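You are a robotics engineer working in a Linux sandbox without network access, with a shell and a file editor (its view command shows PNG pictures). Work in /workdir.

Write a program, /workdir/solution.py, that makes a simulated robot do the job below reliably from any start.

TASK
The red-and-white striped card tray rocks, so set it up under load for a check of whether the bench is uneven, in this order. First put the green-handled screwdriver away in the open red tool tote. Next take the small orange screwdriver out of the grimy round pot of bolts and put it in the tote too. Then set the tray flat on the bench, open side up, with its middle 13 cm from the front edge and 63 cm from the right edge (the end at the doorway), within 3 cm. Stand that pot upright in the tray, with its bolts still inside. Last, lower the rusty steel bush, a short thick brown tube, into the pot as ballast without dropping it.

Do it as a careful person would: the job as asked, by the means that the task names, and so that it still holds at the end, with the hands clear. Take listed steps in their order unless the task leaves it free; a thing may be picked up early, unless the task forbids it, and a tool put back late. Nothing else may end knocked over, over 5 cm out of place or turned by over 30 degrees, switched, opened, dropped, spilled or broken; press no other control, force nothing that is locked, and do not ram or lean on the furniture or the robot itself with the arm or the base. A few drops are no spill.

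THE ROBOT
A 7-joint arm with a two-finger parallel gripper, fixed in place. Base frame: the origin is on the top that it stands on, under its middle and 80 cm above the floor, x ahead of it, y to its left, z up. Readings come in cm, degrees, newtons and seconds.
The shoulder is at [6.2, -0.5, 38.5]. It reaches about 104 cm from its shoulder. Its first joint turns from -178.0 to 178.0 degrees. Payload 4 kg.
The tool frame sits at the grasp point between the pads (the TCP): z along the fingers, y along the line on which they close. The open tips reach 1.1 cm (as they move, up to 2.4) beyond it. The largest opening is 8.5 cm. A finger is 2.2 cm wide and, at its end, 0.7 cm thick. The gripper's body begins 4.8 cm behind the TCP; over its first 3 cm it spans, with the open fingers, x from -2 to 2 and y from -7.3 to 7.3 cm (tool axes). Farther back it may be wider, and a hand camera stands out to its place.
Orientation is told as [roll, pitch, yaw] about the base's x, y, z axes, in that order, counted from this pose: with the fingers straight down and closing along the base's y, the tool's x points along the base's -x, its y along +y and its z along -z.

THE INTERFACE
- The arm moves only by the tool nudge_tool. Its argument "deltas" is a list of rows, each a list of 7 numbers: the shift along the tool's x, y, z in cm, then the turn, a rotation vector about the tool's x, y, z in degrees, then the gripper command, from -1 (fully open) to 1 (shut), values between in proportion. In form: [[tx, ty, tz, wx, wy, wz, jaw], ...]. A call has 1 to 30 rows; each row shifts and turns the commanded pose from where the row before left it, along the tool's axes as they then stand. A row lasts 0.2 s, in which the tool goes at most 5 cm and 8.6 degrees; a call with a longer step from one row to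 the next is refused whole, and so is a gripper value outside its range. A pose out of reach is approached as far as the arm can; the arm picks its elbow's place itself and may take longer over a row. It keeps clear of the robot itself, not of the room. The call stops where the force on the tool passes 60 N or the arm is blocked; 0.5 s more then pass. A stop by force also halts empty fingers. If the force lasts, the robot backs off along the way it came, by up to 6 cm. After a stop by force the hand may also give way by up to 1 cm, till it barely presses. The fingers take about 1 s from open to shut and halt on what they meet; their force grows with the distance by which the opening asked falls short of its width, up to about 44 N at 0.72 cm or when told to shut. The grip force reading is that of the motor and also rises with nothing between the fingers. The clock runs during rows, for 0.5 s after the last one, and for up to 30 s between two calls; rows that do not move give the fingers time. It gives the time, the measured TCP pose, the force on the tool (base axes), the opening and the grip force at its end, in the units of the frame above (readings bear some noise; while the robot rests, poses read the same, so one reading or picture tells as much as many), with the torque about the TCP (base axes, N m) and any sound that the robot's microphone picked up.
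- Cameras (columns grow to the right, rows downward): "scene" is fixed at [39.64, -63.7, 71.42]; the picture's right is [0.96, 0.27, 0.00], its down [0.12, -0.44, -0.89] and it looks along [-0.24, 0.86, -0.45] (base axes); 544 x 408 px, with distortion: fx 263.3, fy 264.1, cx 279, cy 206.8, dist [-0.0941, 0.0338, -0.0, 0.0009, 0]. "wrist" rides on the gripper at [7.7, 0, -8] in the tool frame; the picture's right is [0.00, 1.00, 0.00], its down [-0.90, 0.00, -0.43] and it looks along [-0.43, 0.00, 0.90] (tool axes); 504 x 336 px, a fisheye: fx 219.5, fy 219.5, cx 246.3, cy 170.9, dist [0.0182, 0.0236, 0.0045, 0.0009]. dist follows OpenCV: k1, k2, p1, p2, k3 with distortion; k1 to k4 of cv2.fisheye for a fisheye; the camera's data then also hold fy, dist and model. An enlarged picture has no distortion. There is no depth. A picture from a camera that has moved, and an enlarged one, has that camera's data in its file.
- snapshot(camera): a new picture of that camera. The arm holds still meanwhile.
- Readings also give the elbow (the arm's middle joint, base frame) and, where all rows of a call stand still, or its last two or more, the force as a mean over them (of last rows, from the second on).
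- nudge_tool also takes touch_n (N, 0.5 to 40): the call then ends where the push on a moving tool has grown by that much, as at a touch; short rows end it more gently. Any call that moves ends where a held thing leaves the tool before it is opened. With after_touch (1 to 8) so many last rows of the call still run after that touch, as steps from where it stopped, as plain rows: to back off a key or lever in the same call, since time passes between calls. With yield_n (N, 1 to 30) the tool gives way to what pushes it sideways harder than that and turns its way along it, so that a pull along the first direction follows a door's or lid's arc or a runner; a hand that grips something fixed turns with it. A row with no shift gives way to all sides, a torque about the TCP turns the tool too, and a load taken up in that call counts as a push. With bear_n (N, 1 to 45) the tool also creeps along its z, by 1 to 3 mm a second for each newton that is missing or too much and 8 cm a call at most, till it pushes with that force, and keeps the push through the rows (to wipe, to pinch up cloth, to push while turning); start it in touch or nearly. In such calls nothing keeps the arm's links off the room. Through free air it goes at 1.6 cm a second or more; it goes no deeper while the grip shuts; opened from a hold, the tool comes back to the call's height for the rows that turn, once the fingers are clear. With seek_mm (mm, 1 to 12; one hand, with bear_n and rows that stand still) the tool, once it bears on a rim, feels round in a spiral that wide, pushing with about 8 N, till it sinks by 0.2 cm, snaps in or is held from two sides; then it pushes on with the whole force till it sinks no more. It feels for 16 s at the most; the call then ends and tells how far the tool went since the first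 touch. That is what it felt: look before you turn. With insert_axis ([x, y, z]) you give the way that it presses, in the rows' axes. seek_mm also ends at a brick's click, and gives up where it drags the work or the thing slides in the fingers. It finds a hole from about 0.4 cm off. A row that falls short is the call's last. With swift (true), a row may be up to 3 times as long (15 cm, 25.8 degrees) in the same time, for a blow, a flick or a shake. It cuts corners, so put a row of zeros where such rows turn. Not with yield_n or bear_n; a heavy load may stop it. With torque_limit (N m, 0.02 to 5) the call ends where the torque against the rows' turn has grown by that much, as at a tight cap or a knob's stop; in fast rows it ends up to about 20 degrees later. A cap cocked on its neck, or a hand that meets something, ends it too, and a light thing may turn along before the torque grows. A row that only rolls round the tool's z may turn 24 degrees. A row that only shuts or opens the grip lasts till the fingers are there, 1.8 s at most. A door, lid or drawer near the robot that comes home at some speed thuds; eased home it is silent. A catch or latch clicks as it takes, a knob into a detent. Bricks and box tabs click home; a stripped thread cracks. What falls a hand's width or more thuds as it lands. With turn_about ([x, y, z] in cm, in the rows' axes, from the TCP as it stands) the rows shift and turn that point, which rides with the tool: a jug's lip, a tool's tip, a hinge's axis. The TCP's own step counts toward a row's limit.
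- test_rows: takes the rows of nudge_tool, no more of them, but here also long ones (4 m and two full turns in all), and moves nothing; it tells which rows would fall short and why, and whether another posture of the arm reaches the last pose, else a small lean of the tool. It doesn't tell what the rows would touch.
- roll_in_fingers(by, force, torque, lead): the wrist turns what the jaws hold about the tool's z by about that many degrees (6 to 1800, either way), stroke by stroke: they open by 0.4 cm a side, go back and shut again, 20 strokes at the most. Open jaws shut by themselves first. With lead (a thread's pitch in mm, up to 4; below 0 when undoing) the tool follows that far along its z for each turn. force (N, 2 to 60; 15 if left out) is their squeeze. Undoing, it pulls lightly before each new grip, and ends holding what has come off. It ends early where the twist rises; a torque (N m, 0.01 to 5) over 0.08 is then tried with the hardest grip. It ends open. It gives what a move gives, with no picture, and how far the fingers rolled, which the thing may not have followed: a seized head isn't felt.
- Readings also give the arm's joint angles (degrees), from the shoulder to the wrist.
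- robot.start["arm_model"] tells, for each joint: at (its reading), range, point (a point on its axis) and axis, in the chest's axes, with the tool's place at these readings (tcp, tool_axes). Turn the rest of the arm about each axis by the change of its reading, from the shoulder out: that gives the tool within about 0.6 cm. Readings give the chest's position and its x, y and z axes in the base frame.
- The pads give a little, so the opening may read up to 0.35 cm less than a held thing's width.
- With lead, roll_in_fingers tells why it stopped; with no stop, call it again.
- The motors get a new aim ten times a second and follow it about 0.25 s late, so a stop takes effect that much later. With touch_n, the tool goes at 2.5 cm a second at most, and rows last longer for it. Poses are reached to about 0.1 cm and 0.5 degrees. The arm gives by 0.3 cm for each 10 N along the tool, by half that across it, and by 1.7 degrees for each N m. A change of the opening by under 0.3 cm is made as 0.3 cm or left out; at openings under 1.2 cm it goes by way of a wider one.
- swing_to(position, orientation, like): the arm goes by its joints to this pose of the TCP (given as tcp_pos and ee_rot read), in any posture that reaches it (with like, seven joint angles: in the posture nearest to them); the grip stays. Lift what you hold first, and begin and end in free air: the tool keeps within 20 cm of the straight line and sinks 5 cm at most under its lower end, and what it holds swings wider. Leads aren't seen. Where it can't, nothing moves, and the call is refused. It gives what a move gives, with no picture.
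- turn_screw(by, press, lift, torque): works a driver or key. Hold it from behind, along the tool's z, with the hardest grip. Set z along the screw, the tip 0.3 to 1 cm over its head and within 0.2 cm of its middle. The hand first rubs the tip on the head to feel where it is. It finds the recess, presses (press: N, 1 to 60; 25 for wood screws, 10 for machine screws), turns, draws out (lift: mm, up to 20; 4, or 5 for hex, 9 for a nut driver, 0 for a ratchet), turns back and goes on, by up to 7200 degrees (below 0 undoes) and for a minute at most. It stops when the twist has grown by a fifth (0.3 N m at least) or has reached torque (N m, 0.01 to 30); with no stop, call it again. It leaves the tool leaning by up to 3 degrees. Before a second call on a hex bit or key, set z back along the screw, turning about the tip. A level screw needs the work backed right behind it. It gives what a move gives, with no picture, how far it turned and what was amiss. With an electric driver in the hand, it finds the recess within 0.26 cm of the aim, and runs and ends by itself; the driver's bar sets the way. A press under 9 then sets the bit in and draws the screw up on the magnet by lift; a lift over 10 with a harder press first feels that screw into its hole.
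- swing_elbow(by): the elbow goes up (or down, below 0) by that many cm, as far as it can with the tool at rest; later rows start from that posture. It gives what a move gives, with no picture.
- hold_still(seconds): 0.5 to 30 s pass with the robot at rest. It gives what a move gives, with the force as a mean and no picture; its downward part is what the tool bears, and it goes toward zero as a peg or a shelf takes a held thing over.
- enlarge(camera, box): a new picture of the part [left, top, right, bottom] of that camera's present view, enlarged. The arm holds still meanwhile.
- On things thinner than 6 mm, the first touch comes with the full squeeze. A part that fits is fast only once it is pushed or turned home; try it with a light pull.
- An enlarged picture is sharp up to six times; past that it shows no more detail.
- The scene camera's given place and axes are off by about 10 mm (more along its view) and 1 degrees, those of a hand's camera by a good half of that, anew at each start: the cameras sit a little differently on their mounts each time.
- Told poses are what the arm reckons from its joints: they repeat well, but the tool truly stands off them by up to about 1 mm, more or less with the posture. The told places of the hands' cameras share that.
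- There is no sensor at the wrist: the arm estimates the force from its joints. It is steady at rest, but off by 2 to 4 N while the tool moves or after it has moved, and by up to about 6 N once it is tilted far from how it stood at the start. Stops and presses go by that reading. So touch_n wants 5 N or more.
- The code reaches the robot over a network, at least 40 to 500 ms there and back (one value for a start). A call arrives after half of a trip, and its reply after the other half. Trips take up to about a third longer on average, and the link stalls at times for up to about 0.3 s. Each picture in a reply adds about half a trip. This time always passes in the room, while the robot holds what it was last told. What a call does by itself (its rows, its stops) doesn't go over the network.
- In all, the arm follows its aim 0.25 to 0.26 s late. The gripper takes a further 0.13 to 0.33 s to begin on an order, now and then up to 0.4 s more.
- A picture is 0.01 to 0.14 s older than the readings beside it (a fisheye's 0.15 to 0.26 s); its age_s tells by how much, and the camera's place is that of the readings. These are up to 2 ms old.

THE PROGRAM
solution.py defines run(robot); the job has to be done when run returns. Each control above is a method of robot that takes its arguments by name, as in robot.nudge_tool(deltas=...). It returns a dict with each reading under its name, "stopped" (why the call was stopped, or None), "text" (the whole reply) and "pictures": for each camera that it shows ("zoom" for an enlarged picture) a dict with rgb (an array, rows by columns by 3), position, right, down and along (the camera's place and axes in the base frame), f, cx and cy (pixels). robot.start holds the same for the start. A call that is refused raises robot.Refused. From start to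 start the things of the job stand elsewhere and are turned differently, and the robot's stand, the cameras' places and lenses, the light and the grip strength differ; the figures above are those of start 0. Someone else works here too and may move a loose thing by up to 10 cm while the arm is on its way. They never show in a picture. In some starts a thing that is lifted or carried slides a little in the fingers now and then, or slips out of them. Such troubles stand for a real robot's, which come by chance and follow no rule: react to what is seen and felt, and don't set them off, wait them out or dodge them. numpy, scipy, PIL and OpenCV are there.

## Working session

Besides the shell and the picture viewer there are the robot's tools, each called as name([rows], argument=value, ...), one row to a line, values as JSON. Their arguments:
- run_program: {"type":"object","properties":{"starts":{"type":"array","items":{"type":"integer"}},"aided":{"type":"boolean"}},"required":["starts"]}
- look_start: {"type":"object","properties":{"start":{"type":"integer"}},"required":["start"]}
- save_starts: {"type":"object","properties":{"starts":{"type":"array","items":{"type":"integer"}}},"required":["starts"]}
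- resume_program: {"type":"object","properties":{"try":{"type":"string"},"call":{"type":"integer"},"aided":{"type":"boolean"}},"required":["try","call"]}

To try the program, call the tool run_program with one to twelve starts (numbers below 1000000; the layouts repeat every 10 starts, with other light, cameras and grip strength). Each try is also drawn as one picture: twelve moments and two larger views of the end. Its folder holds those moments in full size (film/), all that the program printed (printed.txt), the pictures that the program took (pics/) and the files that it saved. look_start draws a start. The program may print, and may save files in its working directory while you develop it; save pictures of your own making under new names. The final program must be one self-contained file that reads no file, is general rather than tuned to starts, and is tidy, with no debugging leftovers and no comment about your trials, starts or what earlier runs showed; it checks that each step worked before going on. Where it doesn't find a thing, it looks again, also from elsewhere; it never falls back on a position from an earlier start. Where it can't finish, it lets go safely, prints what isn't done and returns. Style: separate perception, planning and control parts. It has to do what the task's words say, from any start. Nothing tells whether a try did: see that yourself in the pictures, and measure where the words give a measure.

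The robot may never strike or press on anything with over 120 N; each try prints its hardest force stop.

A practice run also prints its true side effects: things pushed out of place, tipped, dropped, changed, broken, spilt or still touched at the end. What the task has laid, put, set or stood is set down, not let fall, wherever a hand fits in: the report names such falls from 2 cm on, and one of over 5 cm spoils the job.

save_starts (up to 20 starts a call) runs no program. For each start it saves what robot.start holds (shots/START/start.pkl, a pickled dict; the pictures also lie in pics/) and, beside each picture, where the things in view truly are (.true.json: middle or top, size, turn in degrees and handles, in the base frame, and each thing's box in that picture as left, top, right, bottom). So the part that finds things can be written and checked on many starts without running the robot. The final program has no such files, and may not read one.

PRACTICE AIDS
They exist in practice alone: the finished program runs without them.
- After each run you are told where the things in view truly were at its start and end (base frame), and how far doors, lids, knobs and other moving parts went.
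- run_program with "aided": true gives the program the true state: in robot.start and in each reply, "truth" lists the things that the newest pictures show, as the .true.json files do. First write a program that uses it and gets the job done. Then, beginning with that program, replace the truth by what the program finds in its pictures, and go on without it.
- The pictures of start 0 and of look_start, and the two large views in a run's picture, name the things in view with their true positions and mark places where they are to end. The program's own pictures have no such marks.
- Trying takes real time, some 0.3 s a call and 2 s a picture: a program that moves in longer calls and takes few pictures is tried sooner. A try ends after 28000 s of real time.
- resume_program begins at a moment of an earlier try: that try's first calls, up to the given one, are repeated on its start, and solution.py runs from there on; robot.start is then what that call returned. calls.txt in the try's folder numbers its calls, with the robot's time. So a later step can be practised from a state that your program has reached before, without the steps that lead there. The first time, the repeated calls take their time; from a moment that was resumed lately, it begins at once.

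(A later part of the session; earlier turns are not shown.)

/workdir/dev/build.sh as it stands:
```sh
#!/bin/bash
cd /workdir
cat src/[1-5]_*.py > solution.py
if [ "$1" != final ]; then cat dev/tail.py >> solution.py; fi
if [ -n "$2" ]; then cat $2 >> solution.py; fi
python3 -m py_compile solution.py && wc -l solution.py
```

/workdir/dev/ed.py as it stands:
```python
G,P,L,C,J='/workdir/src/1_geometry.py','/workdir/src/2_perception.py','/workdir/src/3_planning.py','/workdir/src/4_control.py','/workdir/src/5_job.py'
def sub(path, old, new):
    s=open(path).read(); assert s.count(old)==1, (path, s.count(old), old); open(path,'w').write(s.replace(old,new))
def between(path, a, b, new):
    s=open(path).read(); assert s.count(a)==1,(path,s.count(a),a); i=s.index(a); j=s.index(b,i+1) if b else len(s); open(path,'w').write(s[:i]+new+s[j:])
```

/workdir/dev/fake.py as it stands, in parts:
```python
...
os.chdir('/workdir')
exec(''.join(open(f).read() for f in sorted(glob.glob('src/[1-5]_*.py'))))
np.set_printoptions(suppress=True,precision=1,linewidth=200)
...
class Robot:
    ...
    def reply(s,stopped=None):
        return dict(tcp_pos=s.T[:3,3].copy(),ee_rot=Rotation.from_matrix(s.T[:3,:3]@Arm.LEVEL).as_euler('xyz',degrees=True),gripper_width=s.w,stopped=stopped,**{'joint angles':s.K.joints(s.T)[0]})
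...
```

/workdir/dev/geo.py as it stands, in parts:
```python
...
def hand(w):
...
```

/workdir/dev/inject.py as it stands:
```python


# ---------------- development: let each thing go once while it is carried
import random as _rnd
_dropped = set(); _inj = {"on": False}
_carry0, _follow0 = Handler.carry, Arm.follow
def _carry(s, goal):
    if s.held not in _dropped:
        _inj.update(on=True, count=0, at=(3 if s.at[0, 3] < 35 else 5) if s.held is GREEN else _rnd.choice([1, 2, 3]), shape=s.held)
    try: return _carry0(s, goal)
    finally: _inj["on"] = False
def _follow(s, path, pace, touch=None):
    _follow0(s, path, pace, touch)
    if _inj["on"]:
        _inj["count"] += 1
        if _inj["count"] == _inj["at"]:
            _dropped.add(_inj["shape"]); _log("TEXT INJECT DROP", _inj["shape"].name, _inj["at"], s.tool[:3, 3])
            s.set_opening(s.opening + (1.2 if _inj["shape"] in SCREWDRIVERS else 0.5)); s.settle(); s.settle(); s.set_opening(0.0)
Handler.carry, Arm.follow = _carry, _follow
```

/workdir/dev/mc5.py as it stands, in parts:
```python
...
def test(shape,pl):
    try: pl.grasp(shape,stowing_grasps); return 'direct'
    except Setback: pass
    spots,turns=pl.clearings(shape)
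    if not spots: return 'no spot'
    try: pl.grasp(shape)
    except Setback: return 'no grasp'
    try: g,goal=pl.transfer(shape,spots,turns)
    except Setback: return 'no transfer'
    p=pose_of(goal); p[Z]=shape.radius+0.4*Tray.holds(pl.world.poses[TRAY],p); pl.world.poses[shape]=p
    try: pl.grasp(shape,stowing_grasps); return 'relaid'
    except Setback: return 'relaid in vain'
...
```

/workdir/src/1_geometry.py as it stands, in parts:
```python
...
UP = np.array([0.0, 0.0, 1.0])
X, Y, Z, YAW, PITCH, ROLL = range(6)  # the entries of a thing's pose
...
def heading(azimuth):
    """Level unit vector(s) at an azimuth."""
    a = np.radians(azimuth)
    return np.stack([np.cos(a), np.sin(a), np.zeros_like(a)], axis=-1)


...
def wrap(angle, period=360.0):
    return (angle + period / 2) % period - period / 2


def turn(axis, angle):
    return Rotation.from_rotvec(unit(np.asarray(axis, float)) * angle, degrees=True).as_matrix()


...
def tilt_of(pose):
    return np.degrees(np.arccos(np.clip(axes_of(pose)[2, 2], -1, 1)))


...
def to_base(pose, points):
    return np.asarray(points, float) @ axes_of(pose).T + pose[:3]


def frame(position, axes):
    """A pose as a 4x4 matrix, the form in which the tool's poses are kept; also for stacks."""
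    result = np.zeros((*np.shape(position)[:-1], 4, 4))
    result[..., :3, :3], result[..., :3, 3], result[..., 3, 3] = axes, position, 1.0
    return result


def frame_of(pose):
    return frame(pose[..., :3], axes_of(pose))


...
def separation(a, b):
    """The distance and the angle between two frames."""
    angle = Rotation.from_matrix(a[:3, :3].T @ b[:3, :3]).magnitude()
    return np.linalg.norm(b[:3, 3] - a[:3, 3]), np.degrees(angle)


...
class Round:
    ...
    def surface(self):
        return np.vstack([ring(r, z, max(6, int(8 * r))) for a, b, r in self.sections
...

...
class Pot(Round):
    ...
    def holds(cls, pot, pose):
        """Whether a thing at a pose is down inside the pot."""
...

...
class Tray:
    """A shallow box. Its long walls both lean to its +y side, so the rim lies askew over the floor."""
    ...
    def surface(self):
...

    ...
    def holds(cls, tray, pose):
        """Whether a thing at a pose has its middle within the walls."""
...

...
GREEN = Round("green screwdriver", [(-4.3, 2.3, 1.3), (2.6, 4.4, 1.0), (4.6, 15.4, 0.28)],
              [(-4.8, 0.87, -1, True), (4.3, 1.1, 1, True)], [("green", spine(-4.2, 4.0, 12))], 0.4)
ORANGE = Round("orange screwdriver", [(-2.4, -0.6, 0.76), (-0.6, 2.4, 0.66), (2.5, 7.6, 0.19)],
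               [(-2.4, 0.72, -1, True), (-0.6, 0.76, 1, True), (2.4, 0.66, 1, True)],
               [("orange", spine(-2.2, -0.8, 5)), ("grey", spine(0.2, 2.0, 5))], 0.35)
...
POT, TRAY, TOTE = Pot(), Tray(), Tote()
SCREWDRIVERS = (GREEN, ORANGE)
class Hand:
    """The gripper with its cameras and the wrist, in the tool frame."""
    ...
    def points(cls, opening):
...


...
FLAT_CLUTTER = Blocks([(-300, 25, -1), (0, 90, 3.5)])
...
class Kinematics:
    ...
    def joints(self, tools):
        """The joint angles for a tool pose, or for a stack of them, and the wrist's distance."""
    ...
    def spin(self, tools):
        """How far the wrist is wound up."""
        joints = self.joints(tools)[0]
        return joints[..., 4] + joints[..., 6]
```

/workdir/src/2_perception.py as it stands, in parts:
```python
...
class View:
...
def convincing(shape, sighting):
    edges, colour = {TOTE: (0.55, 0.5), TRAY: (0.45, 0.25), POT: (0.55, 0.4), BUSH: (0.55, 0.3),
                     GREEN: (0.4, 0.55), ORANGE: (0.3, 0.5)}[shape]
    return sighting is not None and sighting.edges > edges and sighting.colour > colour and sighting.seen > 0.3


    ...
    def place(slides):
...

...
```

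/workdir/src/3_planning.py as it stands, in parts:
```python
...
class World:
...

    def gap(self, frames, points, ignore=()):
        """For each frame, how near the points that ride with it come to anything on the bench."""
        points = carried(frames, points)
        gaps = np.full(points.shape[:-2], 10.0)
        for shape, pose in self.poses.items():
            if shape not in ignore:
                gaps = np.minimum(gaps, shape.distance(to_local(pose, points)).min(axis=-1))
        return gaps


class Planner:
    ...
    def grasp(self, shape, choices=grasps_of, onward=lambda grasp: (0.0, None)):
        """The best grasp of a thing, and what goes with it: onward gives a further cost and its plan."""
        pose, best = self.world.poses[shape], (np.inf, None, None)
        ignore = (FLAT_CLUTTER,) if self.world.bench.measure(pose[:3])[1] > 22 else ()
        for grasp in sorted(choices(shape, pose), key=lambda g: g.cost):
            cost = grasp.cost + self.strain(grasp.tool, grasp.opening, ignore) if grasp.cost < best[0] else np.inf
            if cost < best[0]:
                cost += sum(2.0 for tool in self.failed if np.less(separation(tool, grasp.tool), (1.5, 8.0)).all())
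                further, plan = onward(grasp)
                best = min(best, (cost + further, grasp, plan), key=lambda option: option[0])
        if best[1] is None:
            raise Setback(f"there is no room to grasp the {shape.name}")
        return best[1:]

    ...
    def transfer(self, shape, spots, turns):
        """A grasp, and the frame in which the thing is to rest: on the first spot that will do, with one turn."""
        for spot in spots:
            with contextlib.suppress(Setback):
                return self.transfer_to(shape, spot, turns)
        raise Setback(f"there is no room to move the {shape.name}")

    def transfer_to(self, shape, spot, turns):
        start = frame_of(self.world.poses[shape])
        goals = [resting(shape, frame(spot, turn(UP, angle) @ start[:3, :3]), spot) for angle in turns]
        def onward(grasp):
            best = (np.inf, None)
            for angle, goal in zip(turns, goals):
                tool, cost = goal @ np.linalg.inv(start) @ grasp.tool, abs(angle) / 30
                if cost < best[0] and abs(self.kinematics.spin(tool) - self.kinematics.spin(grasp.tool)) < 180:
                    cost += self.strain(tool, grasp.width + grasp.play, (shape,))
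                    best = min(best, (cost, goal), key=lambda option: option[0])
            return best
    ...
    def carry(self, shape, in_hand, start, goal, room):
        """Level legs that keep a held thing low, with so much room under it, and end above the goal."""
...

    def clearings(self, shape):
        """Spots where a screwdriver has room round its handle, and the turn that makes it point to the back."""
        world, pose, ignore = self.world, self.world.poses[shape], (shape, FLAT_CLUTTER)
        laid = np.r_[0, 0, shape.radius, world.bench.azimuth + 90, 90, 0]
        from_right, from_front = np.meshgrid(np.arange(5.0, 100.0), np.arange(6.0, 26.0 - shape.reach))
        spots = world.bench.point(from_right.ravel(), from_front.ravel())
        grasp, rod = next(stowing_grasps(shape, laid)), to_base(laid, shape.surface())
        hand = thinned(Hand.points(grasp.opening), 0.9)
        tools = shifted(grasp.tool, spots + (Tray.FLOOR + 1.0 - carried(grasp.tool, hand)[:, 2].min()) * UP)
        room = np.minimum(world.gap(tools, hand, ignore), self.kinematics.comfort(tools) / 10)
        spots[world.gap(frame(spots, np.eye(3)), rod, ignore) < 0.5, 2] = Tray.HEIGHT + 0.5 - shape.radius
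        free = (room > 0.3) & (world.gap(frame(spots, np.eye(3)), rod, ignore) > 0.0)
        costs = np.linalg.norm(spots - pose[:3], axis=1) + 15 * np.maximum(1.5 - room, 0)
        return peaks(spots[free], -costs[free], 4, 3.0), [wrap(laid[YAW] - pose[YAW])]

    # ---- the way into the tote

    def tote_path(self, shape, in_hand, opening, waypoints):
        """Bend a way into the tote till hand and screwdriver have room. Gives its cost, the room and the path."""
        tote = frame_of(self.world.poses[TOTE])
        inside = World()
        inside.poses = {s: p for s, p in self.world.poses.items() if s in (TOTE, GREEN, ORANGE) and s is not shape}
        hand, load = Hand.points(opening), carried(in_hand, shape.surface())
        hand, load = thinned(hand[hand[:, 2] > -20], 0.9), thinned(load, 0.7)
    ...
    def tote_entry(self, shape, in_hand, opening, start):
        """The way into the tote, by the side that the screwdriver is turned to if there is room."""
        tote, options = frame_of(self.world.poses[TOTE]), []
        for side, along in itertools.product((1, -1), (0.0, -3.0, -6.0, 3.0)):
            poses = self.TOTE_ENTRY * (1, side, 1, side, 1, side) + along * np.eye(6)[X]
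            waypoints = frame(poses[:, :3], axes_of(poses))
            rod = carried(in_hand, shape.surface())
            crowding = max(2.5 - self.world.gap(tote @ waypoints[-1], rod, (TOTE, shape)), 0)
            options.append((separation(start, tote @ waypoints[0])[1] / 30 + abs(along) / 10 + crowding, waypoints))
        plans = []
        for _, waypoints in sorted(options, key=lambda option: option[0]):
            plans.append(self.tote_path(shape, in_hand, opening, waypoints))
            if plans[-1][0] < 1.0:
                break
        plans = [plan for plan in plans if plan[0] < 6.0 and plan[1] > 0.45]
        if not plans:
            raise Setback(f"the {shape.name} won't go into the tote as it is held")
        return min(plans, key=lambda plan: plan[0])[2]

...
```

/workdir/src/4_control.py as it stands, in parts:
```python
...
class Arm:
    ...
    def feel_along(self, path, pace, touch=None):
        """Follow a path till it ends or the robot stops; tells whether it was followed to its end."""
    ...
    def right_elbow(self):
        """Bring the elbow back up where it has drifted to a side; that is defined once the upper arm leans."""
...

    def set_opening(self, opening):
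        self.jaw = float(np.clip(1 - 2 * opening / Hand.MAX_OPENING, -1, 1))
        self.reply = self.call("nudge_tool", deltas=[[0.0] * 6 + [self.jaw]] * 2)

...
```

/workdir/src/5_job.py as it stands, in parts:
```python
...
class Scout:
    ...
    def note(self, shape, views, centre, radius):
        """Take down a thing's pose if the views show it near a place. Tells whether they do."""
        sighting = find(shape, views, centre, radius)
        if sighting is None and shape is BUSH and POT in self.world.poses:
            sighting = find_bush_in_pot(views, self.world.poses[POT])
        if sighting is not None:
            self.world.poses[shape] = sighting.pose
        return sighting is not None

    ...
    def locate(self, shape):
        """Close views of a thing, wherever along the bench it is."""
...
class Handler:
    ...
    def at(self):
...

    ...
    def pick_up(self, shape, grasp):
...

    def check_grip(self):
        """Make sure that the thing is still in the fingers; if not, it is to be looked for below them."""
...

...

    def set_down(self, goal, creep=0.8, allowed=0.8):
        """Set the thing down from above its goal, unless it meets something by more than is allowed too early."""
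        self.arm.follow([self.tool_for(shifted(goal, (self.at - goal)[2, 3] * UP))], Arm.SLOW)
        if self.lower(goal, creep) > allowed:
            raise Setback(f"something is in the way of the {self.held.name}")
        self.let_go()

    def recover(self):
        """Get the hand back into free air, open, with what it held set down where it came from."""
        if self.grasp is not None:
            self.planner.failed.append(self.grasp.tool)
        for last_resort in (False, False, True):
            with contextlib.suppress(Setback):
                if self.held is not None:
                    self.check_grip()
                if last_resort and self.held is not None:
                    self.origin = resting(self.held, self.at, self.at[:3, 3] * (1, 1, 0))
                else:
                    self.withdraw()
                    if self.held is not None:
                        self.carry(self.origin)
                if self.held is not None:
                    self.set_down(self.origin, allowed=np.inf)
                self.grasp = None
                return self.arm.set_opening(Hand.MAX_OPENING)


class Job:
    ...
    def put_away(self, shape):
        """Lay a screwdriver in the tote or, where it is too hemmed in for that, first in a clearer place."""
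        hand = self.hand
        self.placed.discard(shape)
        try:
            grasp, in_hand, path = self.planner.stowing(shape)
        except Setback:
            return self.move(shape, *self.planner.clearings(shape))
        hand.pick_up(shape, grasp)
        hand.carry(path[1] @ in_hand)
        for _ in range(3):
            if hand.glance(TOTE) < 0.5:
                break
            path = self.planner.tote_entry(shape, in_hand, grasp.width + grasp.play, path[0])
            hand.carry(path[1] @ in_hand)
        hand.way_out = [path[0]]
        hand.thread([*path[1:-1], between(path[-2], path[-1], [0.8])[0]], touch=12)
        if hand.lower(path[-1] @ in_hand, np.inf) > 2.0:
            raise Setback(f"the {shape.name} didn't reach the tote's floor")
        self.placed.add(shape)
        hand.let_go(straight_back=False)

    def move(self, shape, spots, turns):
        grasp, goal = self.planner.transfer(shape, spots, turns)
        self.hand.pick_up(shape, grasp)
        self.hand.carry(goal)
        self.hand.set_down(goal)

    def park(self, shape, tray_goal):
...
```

```bash
cd /workdir && python3 - <<'E'
exec(open('/workdir/dev/ed.py').read())
# a. tote colour
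sub(P,"{TOTE: (0.55, 0.5),","{TOTE: (0.55, 0.3),")
# b. the wrist's stop
sub(L,'''            options.append((separation(start, tote @ waypoints[0])[1] / 30 + abs(along) / 10 + crowding, waypoints))
''','''            if self.kinematics.turns_freely(start, tote @ waypoints[0]):
                options.append((separation(start, tote @ waypoints[0])[1] / 30 + abs(along) / 10 + crowding, waypoints))
''')
sub(L,"if cost < best[0] and abs(self.kinematics.spin(tool) - self.kinematics.spin(grasp.tool)) < 180:","if cost < best[0] and self.kinematics.turns_freely(grasp.tool, tool):")
sub(G,'''        return joints[..., 4] + joints[..., 6]
''','''        return joints[..., 4] + joints[..., 6]

    def turns_freely(self, start, goal):
        """Whether the short way round from one tool pose to another keeps off the wrist's stop."""
        return abs(self.spin(goal) - self.spin(start)) < 180
''')
# c. lying screwdrivers rest on something
sub(L,'''    def gap(self, frames, points, ignore=()):''','''    def enter(self, shape, pose):
        """Take down a thing's pose. A screwdriver that lies is apt to be seen too high, so it is let down a little."""
        if shape in SCREWDRIVERS and abs(tilt_of(pose) - 90) < 15:
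            gap = self.gap(frame_of(pose), shape.surface(), (shape, FLAT_CLUTTER))
            pose = pose - np.clip(min(gap, to_base(pose, shape.surface())[:, 2].min()), 0.0, 1.0) * np.eye(6)[Z]
        self.poses[shape] = pose

    def gap(self, frames, points, ignore=()):''')
sub(J,'''        if sighting is not None:
            self.world.poses[shape] = sighting.pose
''','''        if sighting is not None:
            self.world.enter(shape, sighting.pose)
''')
# d. nothing else between the pads
sub(L,'''            if cost < best[0]:
                cost += sum(2.0''','''            if cost < best[0] and self.world.gap(grasp.tool, Hand.points(grasp.width), (shape, *ignore)) > 0.1:
                cost += sum(2.0''')
# e. unwinding
sub(C,'''    def set_opening(self, opening):''','''    def unwind(self):
        """Roll the wrist off its stop if it has run up against it."""
        wound = self.reply["joint angles"][6]
        if abs(wound) > 170:
            self.feel_along([self.tool @ frame(np.zeros(3), turn(UP, 45 * np.sign(wound)))], self.SLOW, touch=10)
        self.right_elbow()

    def set_opening(self, opening):''')
sub(J,'''            with contextlib.suppress(Setback):
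                if self.held is not None:
                    self.check_grip()
''','''            with contextlib.suppress(Setback):
                if attempt > 0:
                    self.arm.unwind()
                if self.held is not None:
                    self.check_grip()
''')
sub(J,"for last_resort in (False, False, True):","for attempt in range(4):")
sub(J,"if last_resort and self.held is not None:","if attempt == 3 and self.held is not None:")
sub(J,'''"""Get the hand back into free air, open, with what it held set down where it came from."""''','''"""Get the hand back into free air, open. What it holds goes back where it came from, or else straight down."""''')
# f. laying a screwdriver clear
between(L,"    def clearings(","    # ---- the way into the tote",'''    def clearings(self, shape):
        """Spots for a screwdriver along the tray's middle, and the turn that makes it point to the back."""
        tray, back = self.world.poses[TRAY], self.world.bench.azimuth + 90
        back += wrap(tray[YAW] - back, 180)
        overhangs = shape.reach > Tray.FOOT[0]
        height = Tray.HEIGHT + shape.sections[-1][2] - shape.radius if overhangs else Tray.FLOOR
        spots = [tray[:3] + along * heading(back) + height * UP for along in (1.0, 3.5 if overhangs else -2.0)]
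        return spots, [wrap(back - self.world.poses[shape][YAW])]

''')
sub(J,'''        """Lay a screwdriver in the tote or, where it is too hemmed in for that, first in a clearer place."""
''','')
sub(J,"            return self.move(shape, *self.planner.clearings(shape))","            return self.lay_clear(shape)")
sub(J,'''    def move(self, shape, spots, turns):
        grasp, goal = self.planner.transfer(shape, spots, turns)
        self.hand.pick_up(shape, grasp)
        self.hand.carry(goal)
        self.hand.set_down(goal)
''','''    def move(self, shape, spots, turns, slack=0.8):
        grasp, goal = self.planner.transfer(shape, spots, turns)
        self.hand.pick_up(shape, grasp)
        self.hand.carry(goal)
        self.hand.set_down(goal, creep=slack, allowed=slack)

    def lay_clear(self, shape):
        """A screwdriver that is too hemmed in for a grasp that suits the tote is first laid in the open tray."""
        self.scout.locate(TRAY)
        self.move(shape, *self.planner.clearings(shape), slack=2.0)
''')
sub(J,"def set_down(self, goal, creep=0.8, allowed=0.8):","def set_down(self, goal, creep, allowed):")
sub(J,"self.set_down(self.origin, allowed=np.inf)","self.set_down(self.origin, creep=0.8, allowed=np.inf)")
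sub('dev/mc5.py',"if not spots: return 'no spot'","")
sub('dev/mc5.py',"p[Z]=shape.radius+0.4*Tray.holds(pl.world.poses[TRAY],p)","p[Z]=shape.radius+0.4+0.35*(shape is GREEN); p[PITCH]=86 if shape is GREEN else 92")
E
awk 'length>120' src/*.py
(timeout 570 python3 dev/mc5.py wall pot & timeout 570 python3 dev/mc5.py any; wait); python3 dev/fake.py 0 1 2 3 4 5 6 7 8 9 | cut -c1-200
```

```text
any green screwdriver {'no transfer': 1, 'relaid': 10, 'direct': 7, 'no grasp': 2} 46s
any orange screwdriver {'no grasp': 16, 'direct': 2, 'relaid': 1, 'no transfer': 1} 8s
wall green screwdriver {'relaid': 17, 'no transfer': 1, 'direct': 1, 'no grasp': 1} 154s
pot orange screwdriver {'direct': 18, 'no transfer': 2} 9s
0 bush [-2.5  0.1  4.9] ok  calls 175 pics 47 12s {'bend': (-16.83, 114), 'comfort': (-5.49, 3), 'bench': (0.09, 37), 'hand-pot o': (0.1, 169), 'high-green': (-5.4, 29), 'high-orang': (-6.0, 60), 'hig
1 bush [-2.5  0.1  4.8] ok  calls 150 pics 36 10s {'bend': (-12.1, 89), 'comfort': (-0.16, 71), 'bench': (0.08, 33), 'hand-card ': (0.26, 8), 'hand-pot o': (0.07, 144), 'high-green': (-5.4, 25), 'high
2 bush [-2.5  0.1  4.9] ok  calls 161 pics 38 11s {'bend': (-14.62, 98), 'comfort': (-0.3, 78), 'bench': (0.22, 78), 'hand-pot o': (0.1, 155), 'high-green': (-5.4, 32), 'high-orang': (-5.4, 70), 'high
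3 bush [-2.5  0.1  4.9] ok  calls 176 pics 47 13s {'bend': (-15.51, 114), 'comfort': (-3.11, 3), 'bench': (0.08, 33), 'hand-card ': (0.26, 8), 'hand-pot o': (0.1, 170), 'high-green': (-5.4, 25), 'high
4 bush [-2.5  0.1  4.8] ok  calls 175 pics 47 12s {'bend': (-4.69, 114), 'comfort': (-0.3, 71), 'bench': (0.22, 71), 'hand-pot o': (0.1, 169), 'high-green': (-5.4, 25), 'high-orang': (-5.4, 63), 'high
5 bush [-2.5  0.1  4.9] ok  calls 176 pics 47 11s {'bend': (-9.35, 113), 'comfort': (-1.58, 3), 'bench': (0.08, 33), 'hand-orang': (0.05, 72), 'hand-card ': (0.26, 8), 'hand-pot o': (0.1, 170), 'high-
6 bush [-2.5  0.1  4.9] ok  calls 156 pics 42 11s {'bend': (-12.08, 91), 'comfort': (-0.17, 71), 'bench': (0.08, 33), 'hand-card ': (0.26, 8), 'hand-pot o': (0.1, 150), 'high-green': (-5.42, 24), 'hig
7 bush [-2.5  0.1  4.8] ok  calls 175 pics 47 12s {'bend': (-15.11, 113), 'comfort': (-4.71, 3), 'bench': (0.22, 71), 'hand-pot o': (0.07, 169), 'high-green': (-5.4, 25), 'high-orang': (-5.4, 63), 'hi
8 bush [-2.5  0.1  4.8] ok  calls 177 pics 45 11s {'bend': (-14.47, 114), 'comfort': (-4.38, 3), 'bench': (0.21, 74), 'hand-orang': (-0.15, 75), 'hand-pot o': (0.1, 171), 'hand-fixed': (0.23, 70), 'hi
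9 bush [-2.5  0.1  4.8] ok  calls 150 pics 38 9s {'bend': (-15.1, 87), 'comfort': (-0.46, 67), 'bench': (0.08, 33), 'hand-orang': (-0.09, 68), 'hand-card ': (0.26, 8), 'hand-pot o': (0.07, 144), 'high
```

```bash
cd /workdir && awk '/INJECT DROP orange/{f=1} f' runs/029_start4/log.txt | cut -c1-190 | grep -v "find_tote\|LOCATE\|tote_path\|^   #" | head -24; grep -B12 "INJECT DROP orange" runs/029_start4/log.txt | cut -c1-160
```

```text
TEXT INJECT DROP orange screwdriver 3 [43.88 42.23 16.55]
      truth in hand [-2.12  4.55 16.29] at [46.0, 47.9, 0.6] tilt 88
      truth in hand [-2.42  3.86 26.05] at [46.0, 47.9, 0.6] tilt 88
!! SETBACK in check_grip: the orange screwdriver slipped out of the fingers
RECOVER ()
 find_screwdriver orange screwdriver v[51, 52] [ 43.38  49.08   0.73 -28.94  96.46   0.  ] e0.64 c0.65 s1.00 ERR [-0.36 -0.07 -0.17] tyaw -123.0 ttilt 88/96 0.5s
 find_screwdriver orange screwdriver v[53, 54] None 0.0s
SEARCH (orange screwdriver, [43.77 42.29  0.  ])
 find_screwdriver orange screwdriver v[55, 56] [ 43.43  49.     1.37 -26.56 107.85   0.  ] e0.63 c0.51 s1.00 ERR [-0.36 -0.01 -0.02] tyaw -123.0 ttilt 88/108 0.5s
 find_screwdriver orange screwdriver v[57, 58] None 0.0s
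SEARCH (orange screwdriver, [33.75 33.7   0.  ])
 find_screwdriver orange screwdriver v[59, 60] [ 43.38  49.11   0.67 -26.    97.02   0.  ] e0.70 c0.43 s1.00 ERR [-0.3   0.08 -0.25] tyaw -123.0 ttilt 88/97 0.6s
SEARCH (orange screwdriver, [49.28 49.28  0.  ])
 find_screwdriver orange screwdriver v[61, 62] [ 43.45  49.02   0.75 -29.66 119.16   0.  ] e0.57 c0.60 s1.00 ERR [-0.58 -0.   -1.12] tyaw -123.0 ttilt 88/119 0.6s
 find_screwdriver orange screwdriver v[63, 64] None 0.0s
SEARCH (orange screwdriver, [18.21 18.13  0.  ])
 find_screwdriver orange screwdriver v[65, 66] None 0.0s
SEARCH (orange screwdriver, [63.41 63.44  0.  ])
 find_screwdriver orange screwdriver v[67, 68] None 0.0s
SEARCH (orange screwdriver, [17.46 49.94  0.  ])
 find_screwdriver orange screwdriver v[69, 70] None 0.0s
SEARCH (orange screwdriver, [33.   65.52  0.  ])
 find_screwdriver orange screwdriver v[71, 72] None 0.0s
SEARCH (orange screwdriver, [ 1.93 34.37  0.  ])
   #370 nudge 2  t754.4 p[43.59, 38.29, 14.96] r[0.5, 4.4, -4.2] F[0.2, -0.2, -0.8] w3.29/0.0 q [49, -7, 83, 2, 51, 131]  
   #371 nudge 10 10 t757.0 p[43.26, 38.26, 10.35] r[0.0, 4.4, -4.2] F[-0.4, -1.4, 0.6] w3.29/0.1 q [53, -7, 84, 3, 46, 130]  
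 find_again orange screwdriver v[48] [ 43.    38.43   4.64  -4.22 126.27   0.  ] e0.54 c0.80 s1.00 ERR [-0.31  0.07 -0.  ] tyaw 60.0 ttilt 58/126 0.1s
 glance (orange screwdriver) -> 0.21 0.1s
   #374 nudge 9 10 t760.7 p[43.06, 38.37, 5.79] r[0.0, 4.4, -4.2] F[-0.8, -0.5, -0.9] w3.29/0.0 q [58, -6, 84, 2, 41, 130]  
   #375 nudge 2  t762.5 p[43.09, 38.36, 5.82] r[0.0, 4.4, -4.2] F[-0.9, -0.5, -0.4] w1.56/39.5 q [57, -6, 84, 2, 41, 130]  
      truth in hand [-2.51 -0.    2.55] at [45.4, 38.2, 4.3] tilt 58
   #376 nudge 3  t763.7 p[43.1, 38.37, 7.03] r[0.0, 4.4, -4.2] F[0.9, -0.7, -1.2] w1.56/38.9 q [56, -6, 84, 2, 43, 130]  
CARRY (F([47.9  61.63 16.42] z[ 0.93  0.33 -0.18]))
   #377 nudge 7  t765.9 p[43.05, 38.49, 16.85] r[-0.3, 4.3, -4.2] F[0.2, -0.6, -0.1] w1.56/39.3 q [47, -6, 82, 2, 54, 130]  
   #379 nudge 1  t767.8 p[43.39, 39.82, 16.6] r[1.8, 3.0, -3.0] F[0.1, -0.8, -0.9] w1.56/39.2 q [47, -7, 82, 2, 51, 130]  
   #380 nudge 2  t768.8 p[43.88, 42.23, 16.55] r[4.5, 0.9, -2.1] F[0.2, -0.1, -0.5] w1.56/39.1 q [47, -7, 82, 2, 48, 130]  
TEXT INJECT DROP orange screwdriver 3 [43.88 42.23 16.55]
```

```bash
cd /workdir && sed 's#src/\[1-5\]#dev/old/src_e/[1-5]#' dev/fake.py > /tmp/fake_old.py && (python3 /tmp/fake_old.py 0 1 2 3 4 5 6 7 8 9 | sed 's/ [0-9]*s {/ {/' > /tmp/o.txt & python3 dev/fake.py 0 1 2 3 4 5 6 7 8 9 | sed 's/ [0-9]*s {/ {/' > /tmp/n.txt; wait); diff /tmp/o.txt /tmp/n.txt | cut -c1-330; python3 - <<'E'
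s=open('dev/inject.py').read()
s=s.replace("at=(3 if s.at[0, 3] < 35 else 5) if s.held is GREEN else _rnd.choice([1, 2, 3])","at=(3 if s.at[0, 3] < 35 else 5) if s.held is GREEN else 1 if s.held is ORANGE else _rnd.choice([1, 2, 3])")
open('dev/inject.py','w').write(s)
E
dev/build.sh dev dev/inject.py
```

```text
1,7c1,7
< 0 bush [-2.5  0.1  4.9] ok  calls 175 pics 47 {'bend': (-16.83, 114), 'comfort': (-5.48, 3), 'bench': (0.09, 37), 'hand-pot o': (0.1, 169), 'high-green': (-5.4, 29), 'high-orang': (-6.0, 63), 'high-pot o': (-0.3, 136)}
< 1 bush [-2.5  0.1  4.9] ok  calls 150 pics 36 {'bend': (-12.1, 89), 'comfort': (-0.16, 71), 'bench': (0.07, 33), 'hand-card ': (0.1, 8), 'hand-pot o': (0.1, 144), 'high-green': (-5.4, 22), 'high-orang': (-5.4, 63), 'high-pot o': (-0.3, 112)}
< 2 bush [-2.5  0.1  4.8] ok  calls 161 pics 38 {'bend': (-14.62, 98), 'comfort': (-0.3, 78), 'bench': (0.22, 78), 'hand-pot o': (0.1, 155), 'high-green': (-5.4, 32), 'high-orang': (-5.4, 70), 'high-pot o': (-0.3, 119)}
< 3 bush [-2.5  0.1  4.9] ok  calls 180 pics 47 {'bend': (-15.51, 118), 'comfort': (-3.21, 3), 'bench': (0.07, 37), 'hand-card ': (0.1, 8), 'hand-pot o': (0.1, 174), 'high-green': (-5.4, 29), 'high-orang': (-5.4, 66), 'high-pot o': (-0.3, 140)}
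< 4 bush [-2.5  0.1  4.9] ok  calls 175 pics 47 {'bend': (-4.69, 114), 'comfort': (-0.3, 71), 'bench': (0.22, 71), 'hand-pot o': (0.1, 169), 'high-green': (-5.4, 25), 'high-orang': (-5.4, 63), 'high-pot o': (-0.3, 136)}
< 5 bush [-2.5  0.1  4.9] ok  calls 176 pics 47 {'bend': (-9.35, 113), 'comfort': (-1.58, 3), 'bench': (0.08, 33), 'hand-orang': (0.05, 72), 'hand-card ': (0.26, 8), 'hand-pot o': (0.1, 170), 'high-green': (-5.7, 25), 'high-orang': (-5.4, 63), 'high-pot o': (-0.3, 137)}
< 6 bush [-2.5  0.1  4.8] ok  calls 156 pics 42 {'bend': (-12.08, 91), 'comfort': (-0.17, 71), 'bench': (0.07, 33), 'hand-card ': (0.1, 8), 'hand-pot o': (0.07, 150), 'high-green': (-5.4, 25), 'high-orang': (-5.4, 63), 'high-pot o': (-0.3, 113)}
---
> 0 bush [-2.5  0.1  4.9] ok  calls 175 pics 47 {'bend': (-16.83, 114), 'comfort': (-5.49, 3), 'bench': (0.09, 37), 'hand-pot o': (0.1, 169), 'high-green': (-5.4, 29), 'high-orang': (-6.0, 60), 'high-pot o': (-0.3, 134)}
> 1 bush [-2.5  0.1  4.8] ok  calls 150 pics 36 {'bend': (-12.1, 89), 'comfort': (-0.16, 71), 'bench': (0.08, 33), 'hand-card ': (0.26, 8), 'hand-pot o': (0.07, 144), 'high-green': (-5.4, 25), 'high-orang': (-5.4, 63), 'high-pot o': (-0.3, 112)}
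> 2 bush [-2.5  0.1  4.9] ok  calls 161 pics 38 {'bend': (-14.62, 98), 'comfort': (-0.3, 78), 'bench': (0.22, 78), 'hand-pot o': (0.1, 155), 'high-green': (-5.4, 32), 'high-orang': (-5.4, 70), 'high-pot o': (-0.3, 122)}
> 3 bush [-2.5  0.1  4.9] ok  calls 176 pics 47 {'bend': (-15.51, 114), 'comfort': (-3.11, 3), 'bench': (0.08, 33), 'hand-card ': (0.26, 8), 'hand-pot o': (0.1, 170), 'high-green': (-5.4, 25), 'high-orang': (-5.4, 63), 'high-pot o': (-0.3, 134)}
> 4 bush [-2.5  0.1  4.8] ok  calls 175 pics 47 {'bend': (-4.69, 114), 'comfort': (-0.3, 71), 'bench': (0.22, 71), 'hand-pot o': (0.1, 169), 'high-green': (-5.4, 25), 'high-orang': (-5.4, 63), 'high-pot o': (-0.3, 134)}
> 5 bush [-2.5  0.1  4.9] ok  calls 176 pics 47 {'bend': (-9.35, 113), 'comfort': (-1.58, 3), 'bench': (0.08, 33), 'hand-orang': (0.05, 72), 'hand-card ': (0.26, 8), 'hand-pot o': (0.1, 170), 'high-green': (-5.7, 25), 'high-orang': (-5.4, 63), 'high-pot o': (-0.3, 136)}
> 6 bush [-2.5  0.1  4.9] ok  calls 156 pics 42 {'bend': (-12.08, 91), 'comfort': (-0.17, 71), 'bench': (0.08, 33), 'hand-card ': (0.26, 8), 'hand-pot o': (0.1, 150), 'high-green': (-5.42, 24), 'high-orang': (-5.4, 63), 'high-pot o': (-0.3, 113)}
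9,10c9,10
< 8 bush [-2.5  0.1  4.8] ok  calls 177 pics 45 {'bend': (-14.47, 114), 'comfort': (-4.38, 3), 'bench': (0.21, 74), 'hand-orang': (-0.15, 75), 'hand-pot o': (0.07, 171), 'hand-fixed': (0.23, 70), 'high-green': (-5.4, 28), 'high-orang': (-5.4, 66), 'high-pot o': (-0.3, 138)}
< 9 bush [-2.5  0.1  4.8] ok  calls 150 pics 38 {'bend': (-15.1, 87), 'comfort': (-0.46, 67), 'bench': (0.07, 33), 'hand-orang': (-0.09, 68), 'hand-card ': (0.1, 8), 'hand-pot o': (0.07, 144), 'high-green': (-5.7, 25), 'high-orang': (-5.4, 59), 'high-pot o': (-0.3, 108)}
---
> 8 bush [-2.5  0.1  4.8] ok  calls 177 pics 45 {'bend': (-14.47, 114), 'comfort': (-4.38, 3), 'bench': (0.21, 74), 'hand-orang': (-0.15, 75), 'hand-pot o': (0.1, 171), 'hand-fixed': (0.23, 70), 'high-green': (-5.4, 28), 'high-orang': (-5.4, 66), 'high-pot o': (-0.3, 138)}
> 9 bush [-2.5  0.1  4.8] ok  calls 150 pics 38 {'bend': (-15.1, 87), 'comfort': (-0.46, 67), 'bench': (0.08, 33), 'hand-orang': (-0.09, 68), 'hand-card ': (0.26, 8), 'hand-pot o': (0.07, 144), 'high-green': (-5.7, 25), 'high-orang': (-5.4, 59), 'high-pot o': (-0.3, 111)}
2053 solution.py
```

run_program(starts=[1,3,4,6,8,9], aided=true)

```text
start 1: the program ran to its end; ended at 610 s after 379 calls; force stops 0; side effects: none; picture: runs/030_start1/film.png
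truly, at the start (base frame, cm): green screwdriver middle [42.4, 9.4, 2.5], turned 90.0 degrees; open red tool tote middle [88.0, 1.0, 9.0], turned 0.0 degrees; small orange screwdriver middle [59.1, -5.0, 3.1], turned 15.0 degrees; striped card tray middle [42.4, -0.6, 1.1], turned 90.0 degrees; bench front strip top [47.0, 1.0, 0.0], turned 0.0 degrees; grimy bolt pot middle [59.0, -5.0, 3.3], turned 0.0 degrees; striped card tray top [42.4, -0.6, 0.2], turned 90.0 degrees; rusty steel bush middle [61.0, 5.5, 3.3], turned 165.0 degrees
truly, at the end (base frame, cm): green screwdriver middle [80.4, 1.5, 1.5], turned 60.0 degrees; open red tool tote middle [88.0, 1.0, 9.0], turned 0.0 degrees; striped card tray middle [47.0, 1.4, 1.0], turned 90.0 degrees; bench front strip top [47.0, 1.0, 0.0], turned 0.0 degrees; grimy bolt pot middle [47.0, 1.3, 3.7], turned 1.0 degrees; striped card tray top [47.0, 1.4, 0.2], turned 90.0 degrees; rusty steel bush middle [45.4, 0.7, 4.6], turned 179.0 degrees; dark bolt middle [47.9, -1.3, 1.5], turned -29.0 degrees; dark bolt middle [47.3, 0.9, 1.5], turned 9.0 degrees; dark bolt middle [48.8, 2.8, 1.5], turned -7.0 degrees; thread tape spool middle [64.0, 19.5, 1.3], turned 10.0 degrees; black-lidded gas reducer middle [66.7, 33.3, 5.8], turned -102.0 degrees; floral cloth middle [32.2, 31.8, 0.4], its own corners [[11.6, 13.4, 0.1], [53.1, 14.9, 0.1], [53.0, 49.3, 0.1], [10.6, 47.7, 0.1]], 84% lying open
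Setback: the green screwdriver slipped out of the fingers
Setback: the orange screwdriver slipped out of the fingers
Setback: the arm stopped on its way (stopped in row 2: the held thing left the tool; the commanded pose is now the measured one)
The job is done.

start 3: the program ran to its end; ended at 778 s after 469 calls; force stops 0; side effects: none; picture: runs/030_start3/film.png
truly, at the start (base frame, cm): green screwdriver middle [29.9, 5.8, 2.5], turned 90.0 degrees; open red tool tote middle [88.0, 1.0, 9.0], turned 0.0 degrees; small orange screwdriver middle [59.1, -5.0, 3.1], turned 15.0 degrees; striped card tray middle [29.9, -4.2, 1.1], turned 90.0 degrees; bench front strip top [47.0, 1.0, 0.0], turned 0.0 degrees; grimy bolt pot middle [59.0, -5.0, 3.3], turned 0.0 degrees; striped card tray top [29.9, -4.2, 0.2], turned 90.0 degrees; rusty steel bush middle [43.6, -3.7, 3.3], turned 136.0 degrees; black knurled idle screw middle [68.0, 25.7, 11.2], turned -102.0 degrees; black-lidded gas reducer middle [66.7, 33.3, 5.8], turned -102.0 degrees; floral cloth middle [32.2, 31.8, 0.4], its own corners [[11.6, 13.4, 0.1], [53.0, 14.9, 0.1], [53.0, 49.3, 0.1], [10.6, 47.7, 0.1]], 84% lying open
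truly, at the end (base frame, cm): green screwdriver middle [86.6, 1.1, 1.5], turned 63.0 degrees; open red tool tote middle [88.0, 1.0, 9.0], turned 0.0 degrees; small orange screwdriver middle [78.0, 1.2, 0.9], turned 13.0 degrees; striped card tray middle [47.4, 1.5, 1.0], turned 90.0 degrees; bench front strip top [47.0, 1.0, 0.0], turned 0.0 degrees; grimy bolt pot middle [47.1, 1.5, 3.7], turned 1.0 degrees; striped card tray top [47.4, 1.5, 0.2], turned 90.0 degrees; rusty steel bush middle [45.2, 1.6, 5.1], turned 108.0 degrees; dark bolt middle [49.3, 2.7, 1.5], turned -1.0 degrees; dark bolt middle [49.6, 1.4, 1.5], turned 13.0 degrees; dark bolt middle [48.7, -0.6, 1.6], turned -6.0 degrees; thread tape spool middle [64.0, 19.5, 1.3], turned 10.0 degrees; black knurled idle screw middle [68.0, 25.7, 11.2], turned -102.0 degrees; teal solenoid coil middle [75.2, 19.5, 2.5], turned -35.0 degrees; black-lidded gas reducer middle [66.7, 33.3, 5.8], turned -102.0 degrees; floral cloth middle [32.2, 31.8, 0.4], its own corners [[11.6, 13.4, 0.1], [53.0, 14.9, 0.1], [53.0, 49.3, 0.1], [10.6, 47.7, 0.1]], 84% lying open
truly, parts that move: probe rod slides from -85 (shut) to 0 (open) mm: -0 at the start, -0 to -0 on the way, -0 at the end
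Setback: the green screwdriver slipped out of the fingers
Setback: the orange screwdriver slipped out of the fingers
Setback: the arm stopped on its way (stopped in row 3: the held thing left the tool; the commanded pose is now the measured one)
The job is done.

start 4: the program ran to its end; ended at 2014 s after 1103 calls; force stops 0; side effects: none; picture: runs/030_start4/film.png
truly, at the start (base frame, cm): green screwdriver middle [14.8, 31.9, 2.5], turned 135.0 degrees; open red tool tote middle [61.5, 62.9, 9.0], turned 45.0 degrees; small orange screwdriver middle [45.4, 38.2, 3.1], turned 60.0 degrees; striped card tray middle [21.9, 24.8, 1.1], turned 135.0 degrees; bench front strip top [32.5, 33.9, 0.0], turned 45.0 degrees; grimy bolt pot middle [45.3, 38.2, 3.3], turned 45.0 degrees; striped card tray top [21.9, 24.8, 0.2], turned 135.0 degrees; rusty steel bush middle [31.9, 33.7, 3.3], turned 164.0 degrees; black knurled idle screw middle [30.0, 66.3, 11.2], turned -57.0 degrees; floral cloth middle [0.3, 45.3, 0.4], its own corners [[-1.2, 17.6, 0.1], [26.9, 48.1, 0.1], [2.6, 72.3, 0.1], [-26.3, 41.2, 0.1]], 84% lying open; black-lidded gas reducer middle [23.7, 70.7, 5.8], turned -57.0 degrees
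truly, at the end (base frame, cm): green screwdriver middle [59.8, 62.0, 1.5], turned 109.0 degrees; open red tool tote middle [61.5, 62.9, 9.0], turned 45.0 degrees; small orange screwdriver middle [19.4, 27.3, 1.0], turned -134.0 degrees; striped card tray middle [21.8, 24.8, 1.1], turned 135.0 degrees; bench front strip top [32.5, 33.9, 0.0], turned 45.0 degrees; grimy bolt pot middle [45.3, 38.2, 3.3], turned 45.0 degrees; striped card tray top [21.8, 24.8, 0.2], turned 135.0 degrees; rusty steel bush middle [31.9, 33.7, 3.3], turned 164.0 degrees; floral cloth middle [0.3, 45.3, 0.4], its own corners [[-1.2, 17.6, 0.1], [26.9, 48.1, 0.1], [2.6, 72.3, 0.1], [-26.3, 41.2, 0.1]], 84% lying open; thread tape spool middle [31.5, 59.0, 1.3], turned 55.0 degrees; cotton waste wad middle [-16.3, 15.1, 2.0]; black knurled idle screw middle [30.0, 66.3, 11.2], turned -57.0 degrees; black-lidded gas reducer middle [23.7, 70.7, 5.8], turned -57.0 degrees
Setback: the green screwdriver slipped out of the fingers
Setback: the orange screwdriver slipped out of the fingers
Not done: orange screwdriver in the tote; tray at its place; pot upright in the tray; bush in the pot

start 6: the program ran to its end; ended at 969 s after 527 calls; force stops 0; side effects: none; picture: runs/030_start6/film.png
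truly, at the start (base frame, cm): green screwdriver middle [42.1, 5.5, 2.5], turned 90.0 degrees; open red tool tote middle [88.0, 1.0, 9.0], turned 0.0 degrees; small orange screwdriver middle [59.1, -5.0, 3.1], turned 15.0 degrees; striped card tray middle [42.1, -4.5, 1.1], turned 90.0 degrees; bench front strip top [47.0, 1.0, 0.0], turned 0.0 degrees; grimy bolt pot middle [59.0, -5.0, 3.3], turned 0.0 degrees; striped card tray top [42.1, -4.5, 0.2], turned 90.0 degrees; rusty steel bush middle [62.1, 7.9, 3.3], turned 150.0 degrees
truly, at the end (base frame, cm): green screwdriver middle [80.3, 1.8, 1.5], turned 64.0 degrees; open red tool tote middle [87.8, 1.5, 9.0], turned 0.0 degrees; small orange screwdriver middle [86.3, 0.3, 0.9], turned 164.0 degrees; striped card tray middle [46.8, 1.4, 1.0], turned 90.0 degrees; bench front strip top [47.0, 1.0, 0.0], turned 0.0 degrees; grimy bolt pot middle [47.0, 1.6, 3.7], turned 0.0 degrees; striped card tray top [46.8, 1.4, 0.2], turned 90.0 degrees; rusty steel bush middle [46.1, 0.3, 4.8], turned 169.0 degrees; dark bolt middle [49.2, 0.5, 1.5], turned -11.0 degrees; dark bolt middle [48.4, 2.2, 1.5], turned 6.0 degrees; dark bolt middle [49.0, 3.3, 1.5], turned -3.0 degrees; thread tape spool middle [64.0, 19.5, 1.3], turned 10.0 degrees; black knurled idle screw middle [68.0, 25.7, 11.2], turned -102.0 degrees; teal solenoid coil middle [75.2, 19.5, 2.5], turned -35.0 degrees; black-lidded gas reducer middle [66.7, 33.3, 5.8], turned -102.0 degrees; floral cloth middle [32.2, 31.8, 0.4], its own corners [[11.6, 13.4, 0.1], [53.0, 14.9, 0.1], [53.0, 49.3, 0.1], [10.6, 47.7, 0.1]], 84% lying open
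Setback: the green screwdriver slipped out of the fingers
Setback: the orange screwdriver slipped out of the fingers
Setback: the card tray slipped out of the fingers
Setback: the steel bush slipped out of the fingers
Setback: the steel bush isn't where it was
The job is done.

start 8: the program ran to its end; ended at 889 s after 466 calls; force stops 0; side effects: none; picture: runs/030_start8/film.png
truly, at the start (base frame, cm): green screwdriver middle [30.5, 8.9, 2.5], turned 90.0 degrees; open red tool tote middle [83.0, 1.0, 9.0], turned 0.0 degrees; small orange screwdriver middle [54.1, -5.0, 3.1], turned 15.0 degrees; striped card tray middle [30.5, -1.1, 1.1], turned 90.0 degrees; bench front strip top [42.0, 1.0, 0.0], turned 0.0 degrees; grimy bolt pot middle [54.0, -5.0, 3.3], turned 0.0 degrees; striped card tray top [30.5, -1.1, 0.2], turned 90.0 degrees; rusty steel bush middle [48.5, 3.7, 3.3], turned 3.0 degrees
truly, at the end (base frame, cm): green screwdriver middle [81.7, 0.6, 1.5], turned 59.0 degrees; open red tool tote middle [83.0, 1.0, 9.0], turned 0.0 degrees; small orange screwdriver middle [75.7, 2.6, 0.9], turned 9.0 degrees; striped card tray middle [42.4, 1.2, 1.0], turned 90.0 degrees; bench front strip top [42.0, 1.0, 0.0], turned 0.0 degrees; grimy bolt pot middle [42.5, 1.3, 3.7], turned 0.0 degrees; striped card tray top [42.4, 1.2, 0.2], turned 90.0 degrees; rusty steel bush middle [41.9, -1.2, 5.5], turned 3.0 degrees; dark bolt middle [44.2, -0.4, 1.6], turned -27.0 degrees; dark bolt middle [42.0, -1.9, 1.6], turned -15.0 degrees; dark bolt middle [41.8, -0.7, 1.5], turned -24.0 degrees; thread tape spool middle [59.0, 19.5, 1.3], turned 10.0 degrees; teal solenoid coil middle [70.2, 19.5, 2.5], turned -35.0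 degrees; black-lidded gas reducer middle [61.7, 33.3, 5.8], turned -102.0 degrees
Setback: the green screwdriver slipped out of the fingers
Setback: the orange screwdriver slipped out of the fingers
Setback: the card tray slipped out of the fingers
The job is done.

start 9: the program ran to its end; ended at 747 s after 427 calls; force stops 0; side effects: none; picture: runs/030_start9/film.png
truly, at the start (base frame, cm): green screwdriver middle [40.6, 5.9, 2.5], turned 90.0 degrees; open red tool tote middle [94.7, -0.3, 9.0], turned 173.0 degrees; small orange screwdriver middle [59.1, -5.0, 3.1], turned 15.0 degrees; striped card tray middle [40.6, -4.1, 1.1], turned 90.0 degrees; bench front strip top [47.0, 1.0, 0.0], turned 0.0 degrees; grimy bolt pot middle [59.0, -5.0, 3.3], turned 0.0 degrees; striped card tray top [40.6, -4.1, 0.2], turned 90.0 degrees; rusty steel bush middle [56.1, 8.6, 3.3], turned -52.0 degrees
truly, at the end (base frame, cm): green screwdriver middle [93.8, -0.2, 1.5], turned 51.0 degrees; open red tool tote middle [94.7, -0.3, 9.0], turned 173.0 degrees; striped card tray middle [46.8, 1.1, 1.0], turned 90.0 degrees; bench front strip top [47.0, 1.0, 0.0], turned 0.0 degrees; grimy bolt pot middle [46.8, 1.1, 3.7], turned 2.0 degrees; striped card tray top [46.8, 1.1, 0.2], turned 90.0 degrees; rusty steel bush middle [48.8, 1.2, 4.6], turned -54.0 degrees; dark bolt middle [44.8, 2.4, 1.5], turned -11.0 degrees; dark bolt middle [44.4, 1.0, 1.5], turned 1.0 degrees; dark bolt middle [44.9, -0.4, 1.5], turned 9.0 degrees; thread tape spool middle [64.0, 19.5, 1.3], turned 10.0 degrees; floral cloth middle [32.2, 31.8, 0.4], its own corners [[11.6, 13.4, 0.1], [53.0, 14.9, 0.1], [53.0, 49.3, 0.1], [10.6, 47.7, 0.1]],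 84% lying open; black knurled idle screw middle [68.0, 25.7, 11.2], turned -102.0 degrees; black-lidded gas reducer middle [66.7, 33.3, 5.8], turned -102.0 degrees; teal solenoid coil middle [75.2, 19.5, 2.5], turned -35.0 degrees
Setback: the green screwdriver slipped out of the fingers
Setback: the orange screwdriver slipped out of the fingers
Setback: the card tray slipped out of the fingers
Setback: the fingers missed the card tray
The job is done.
```

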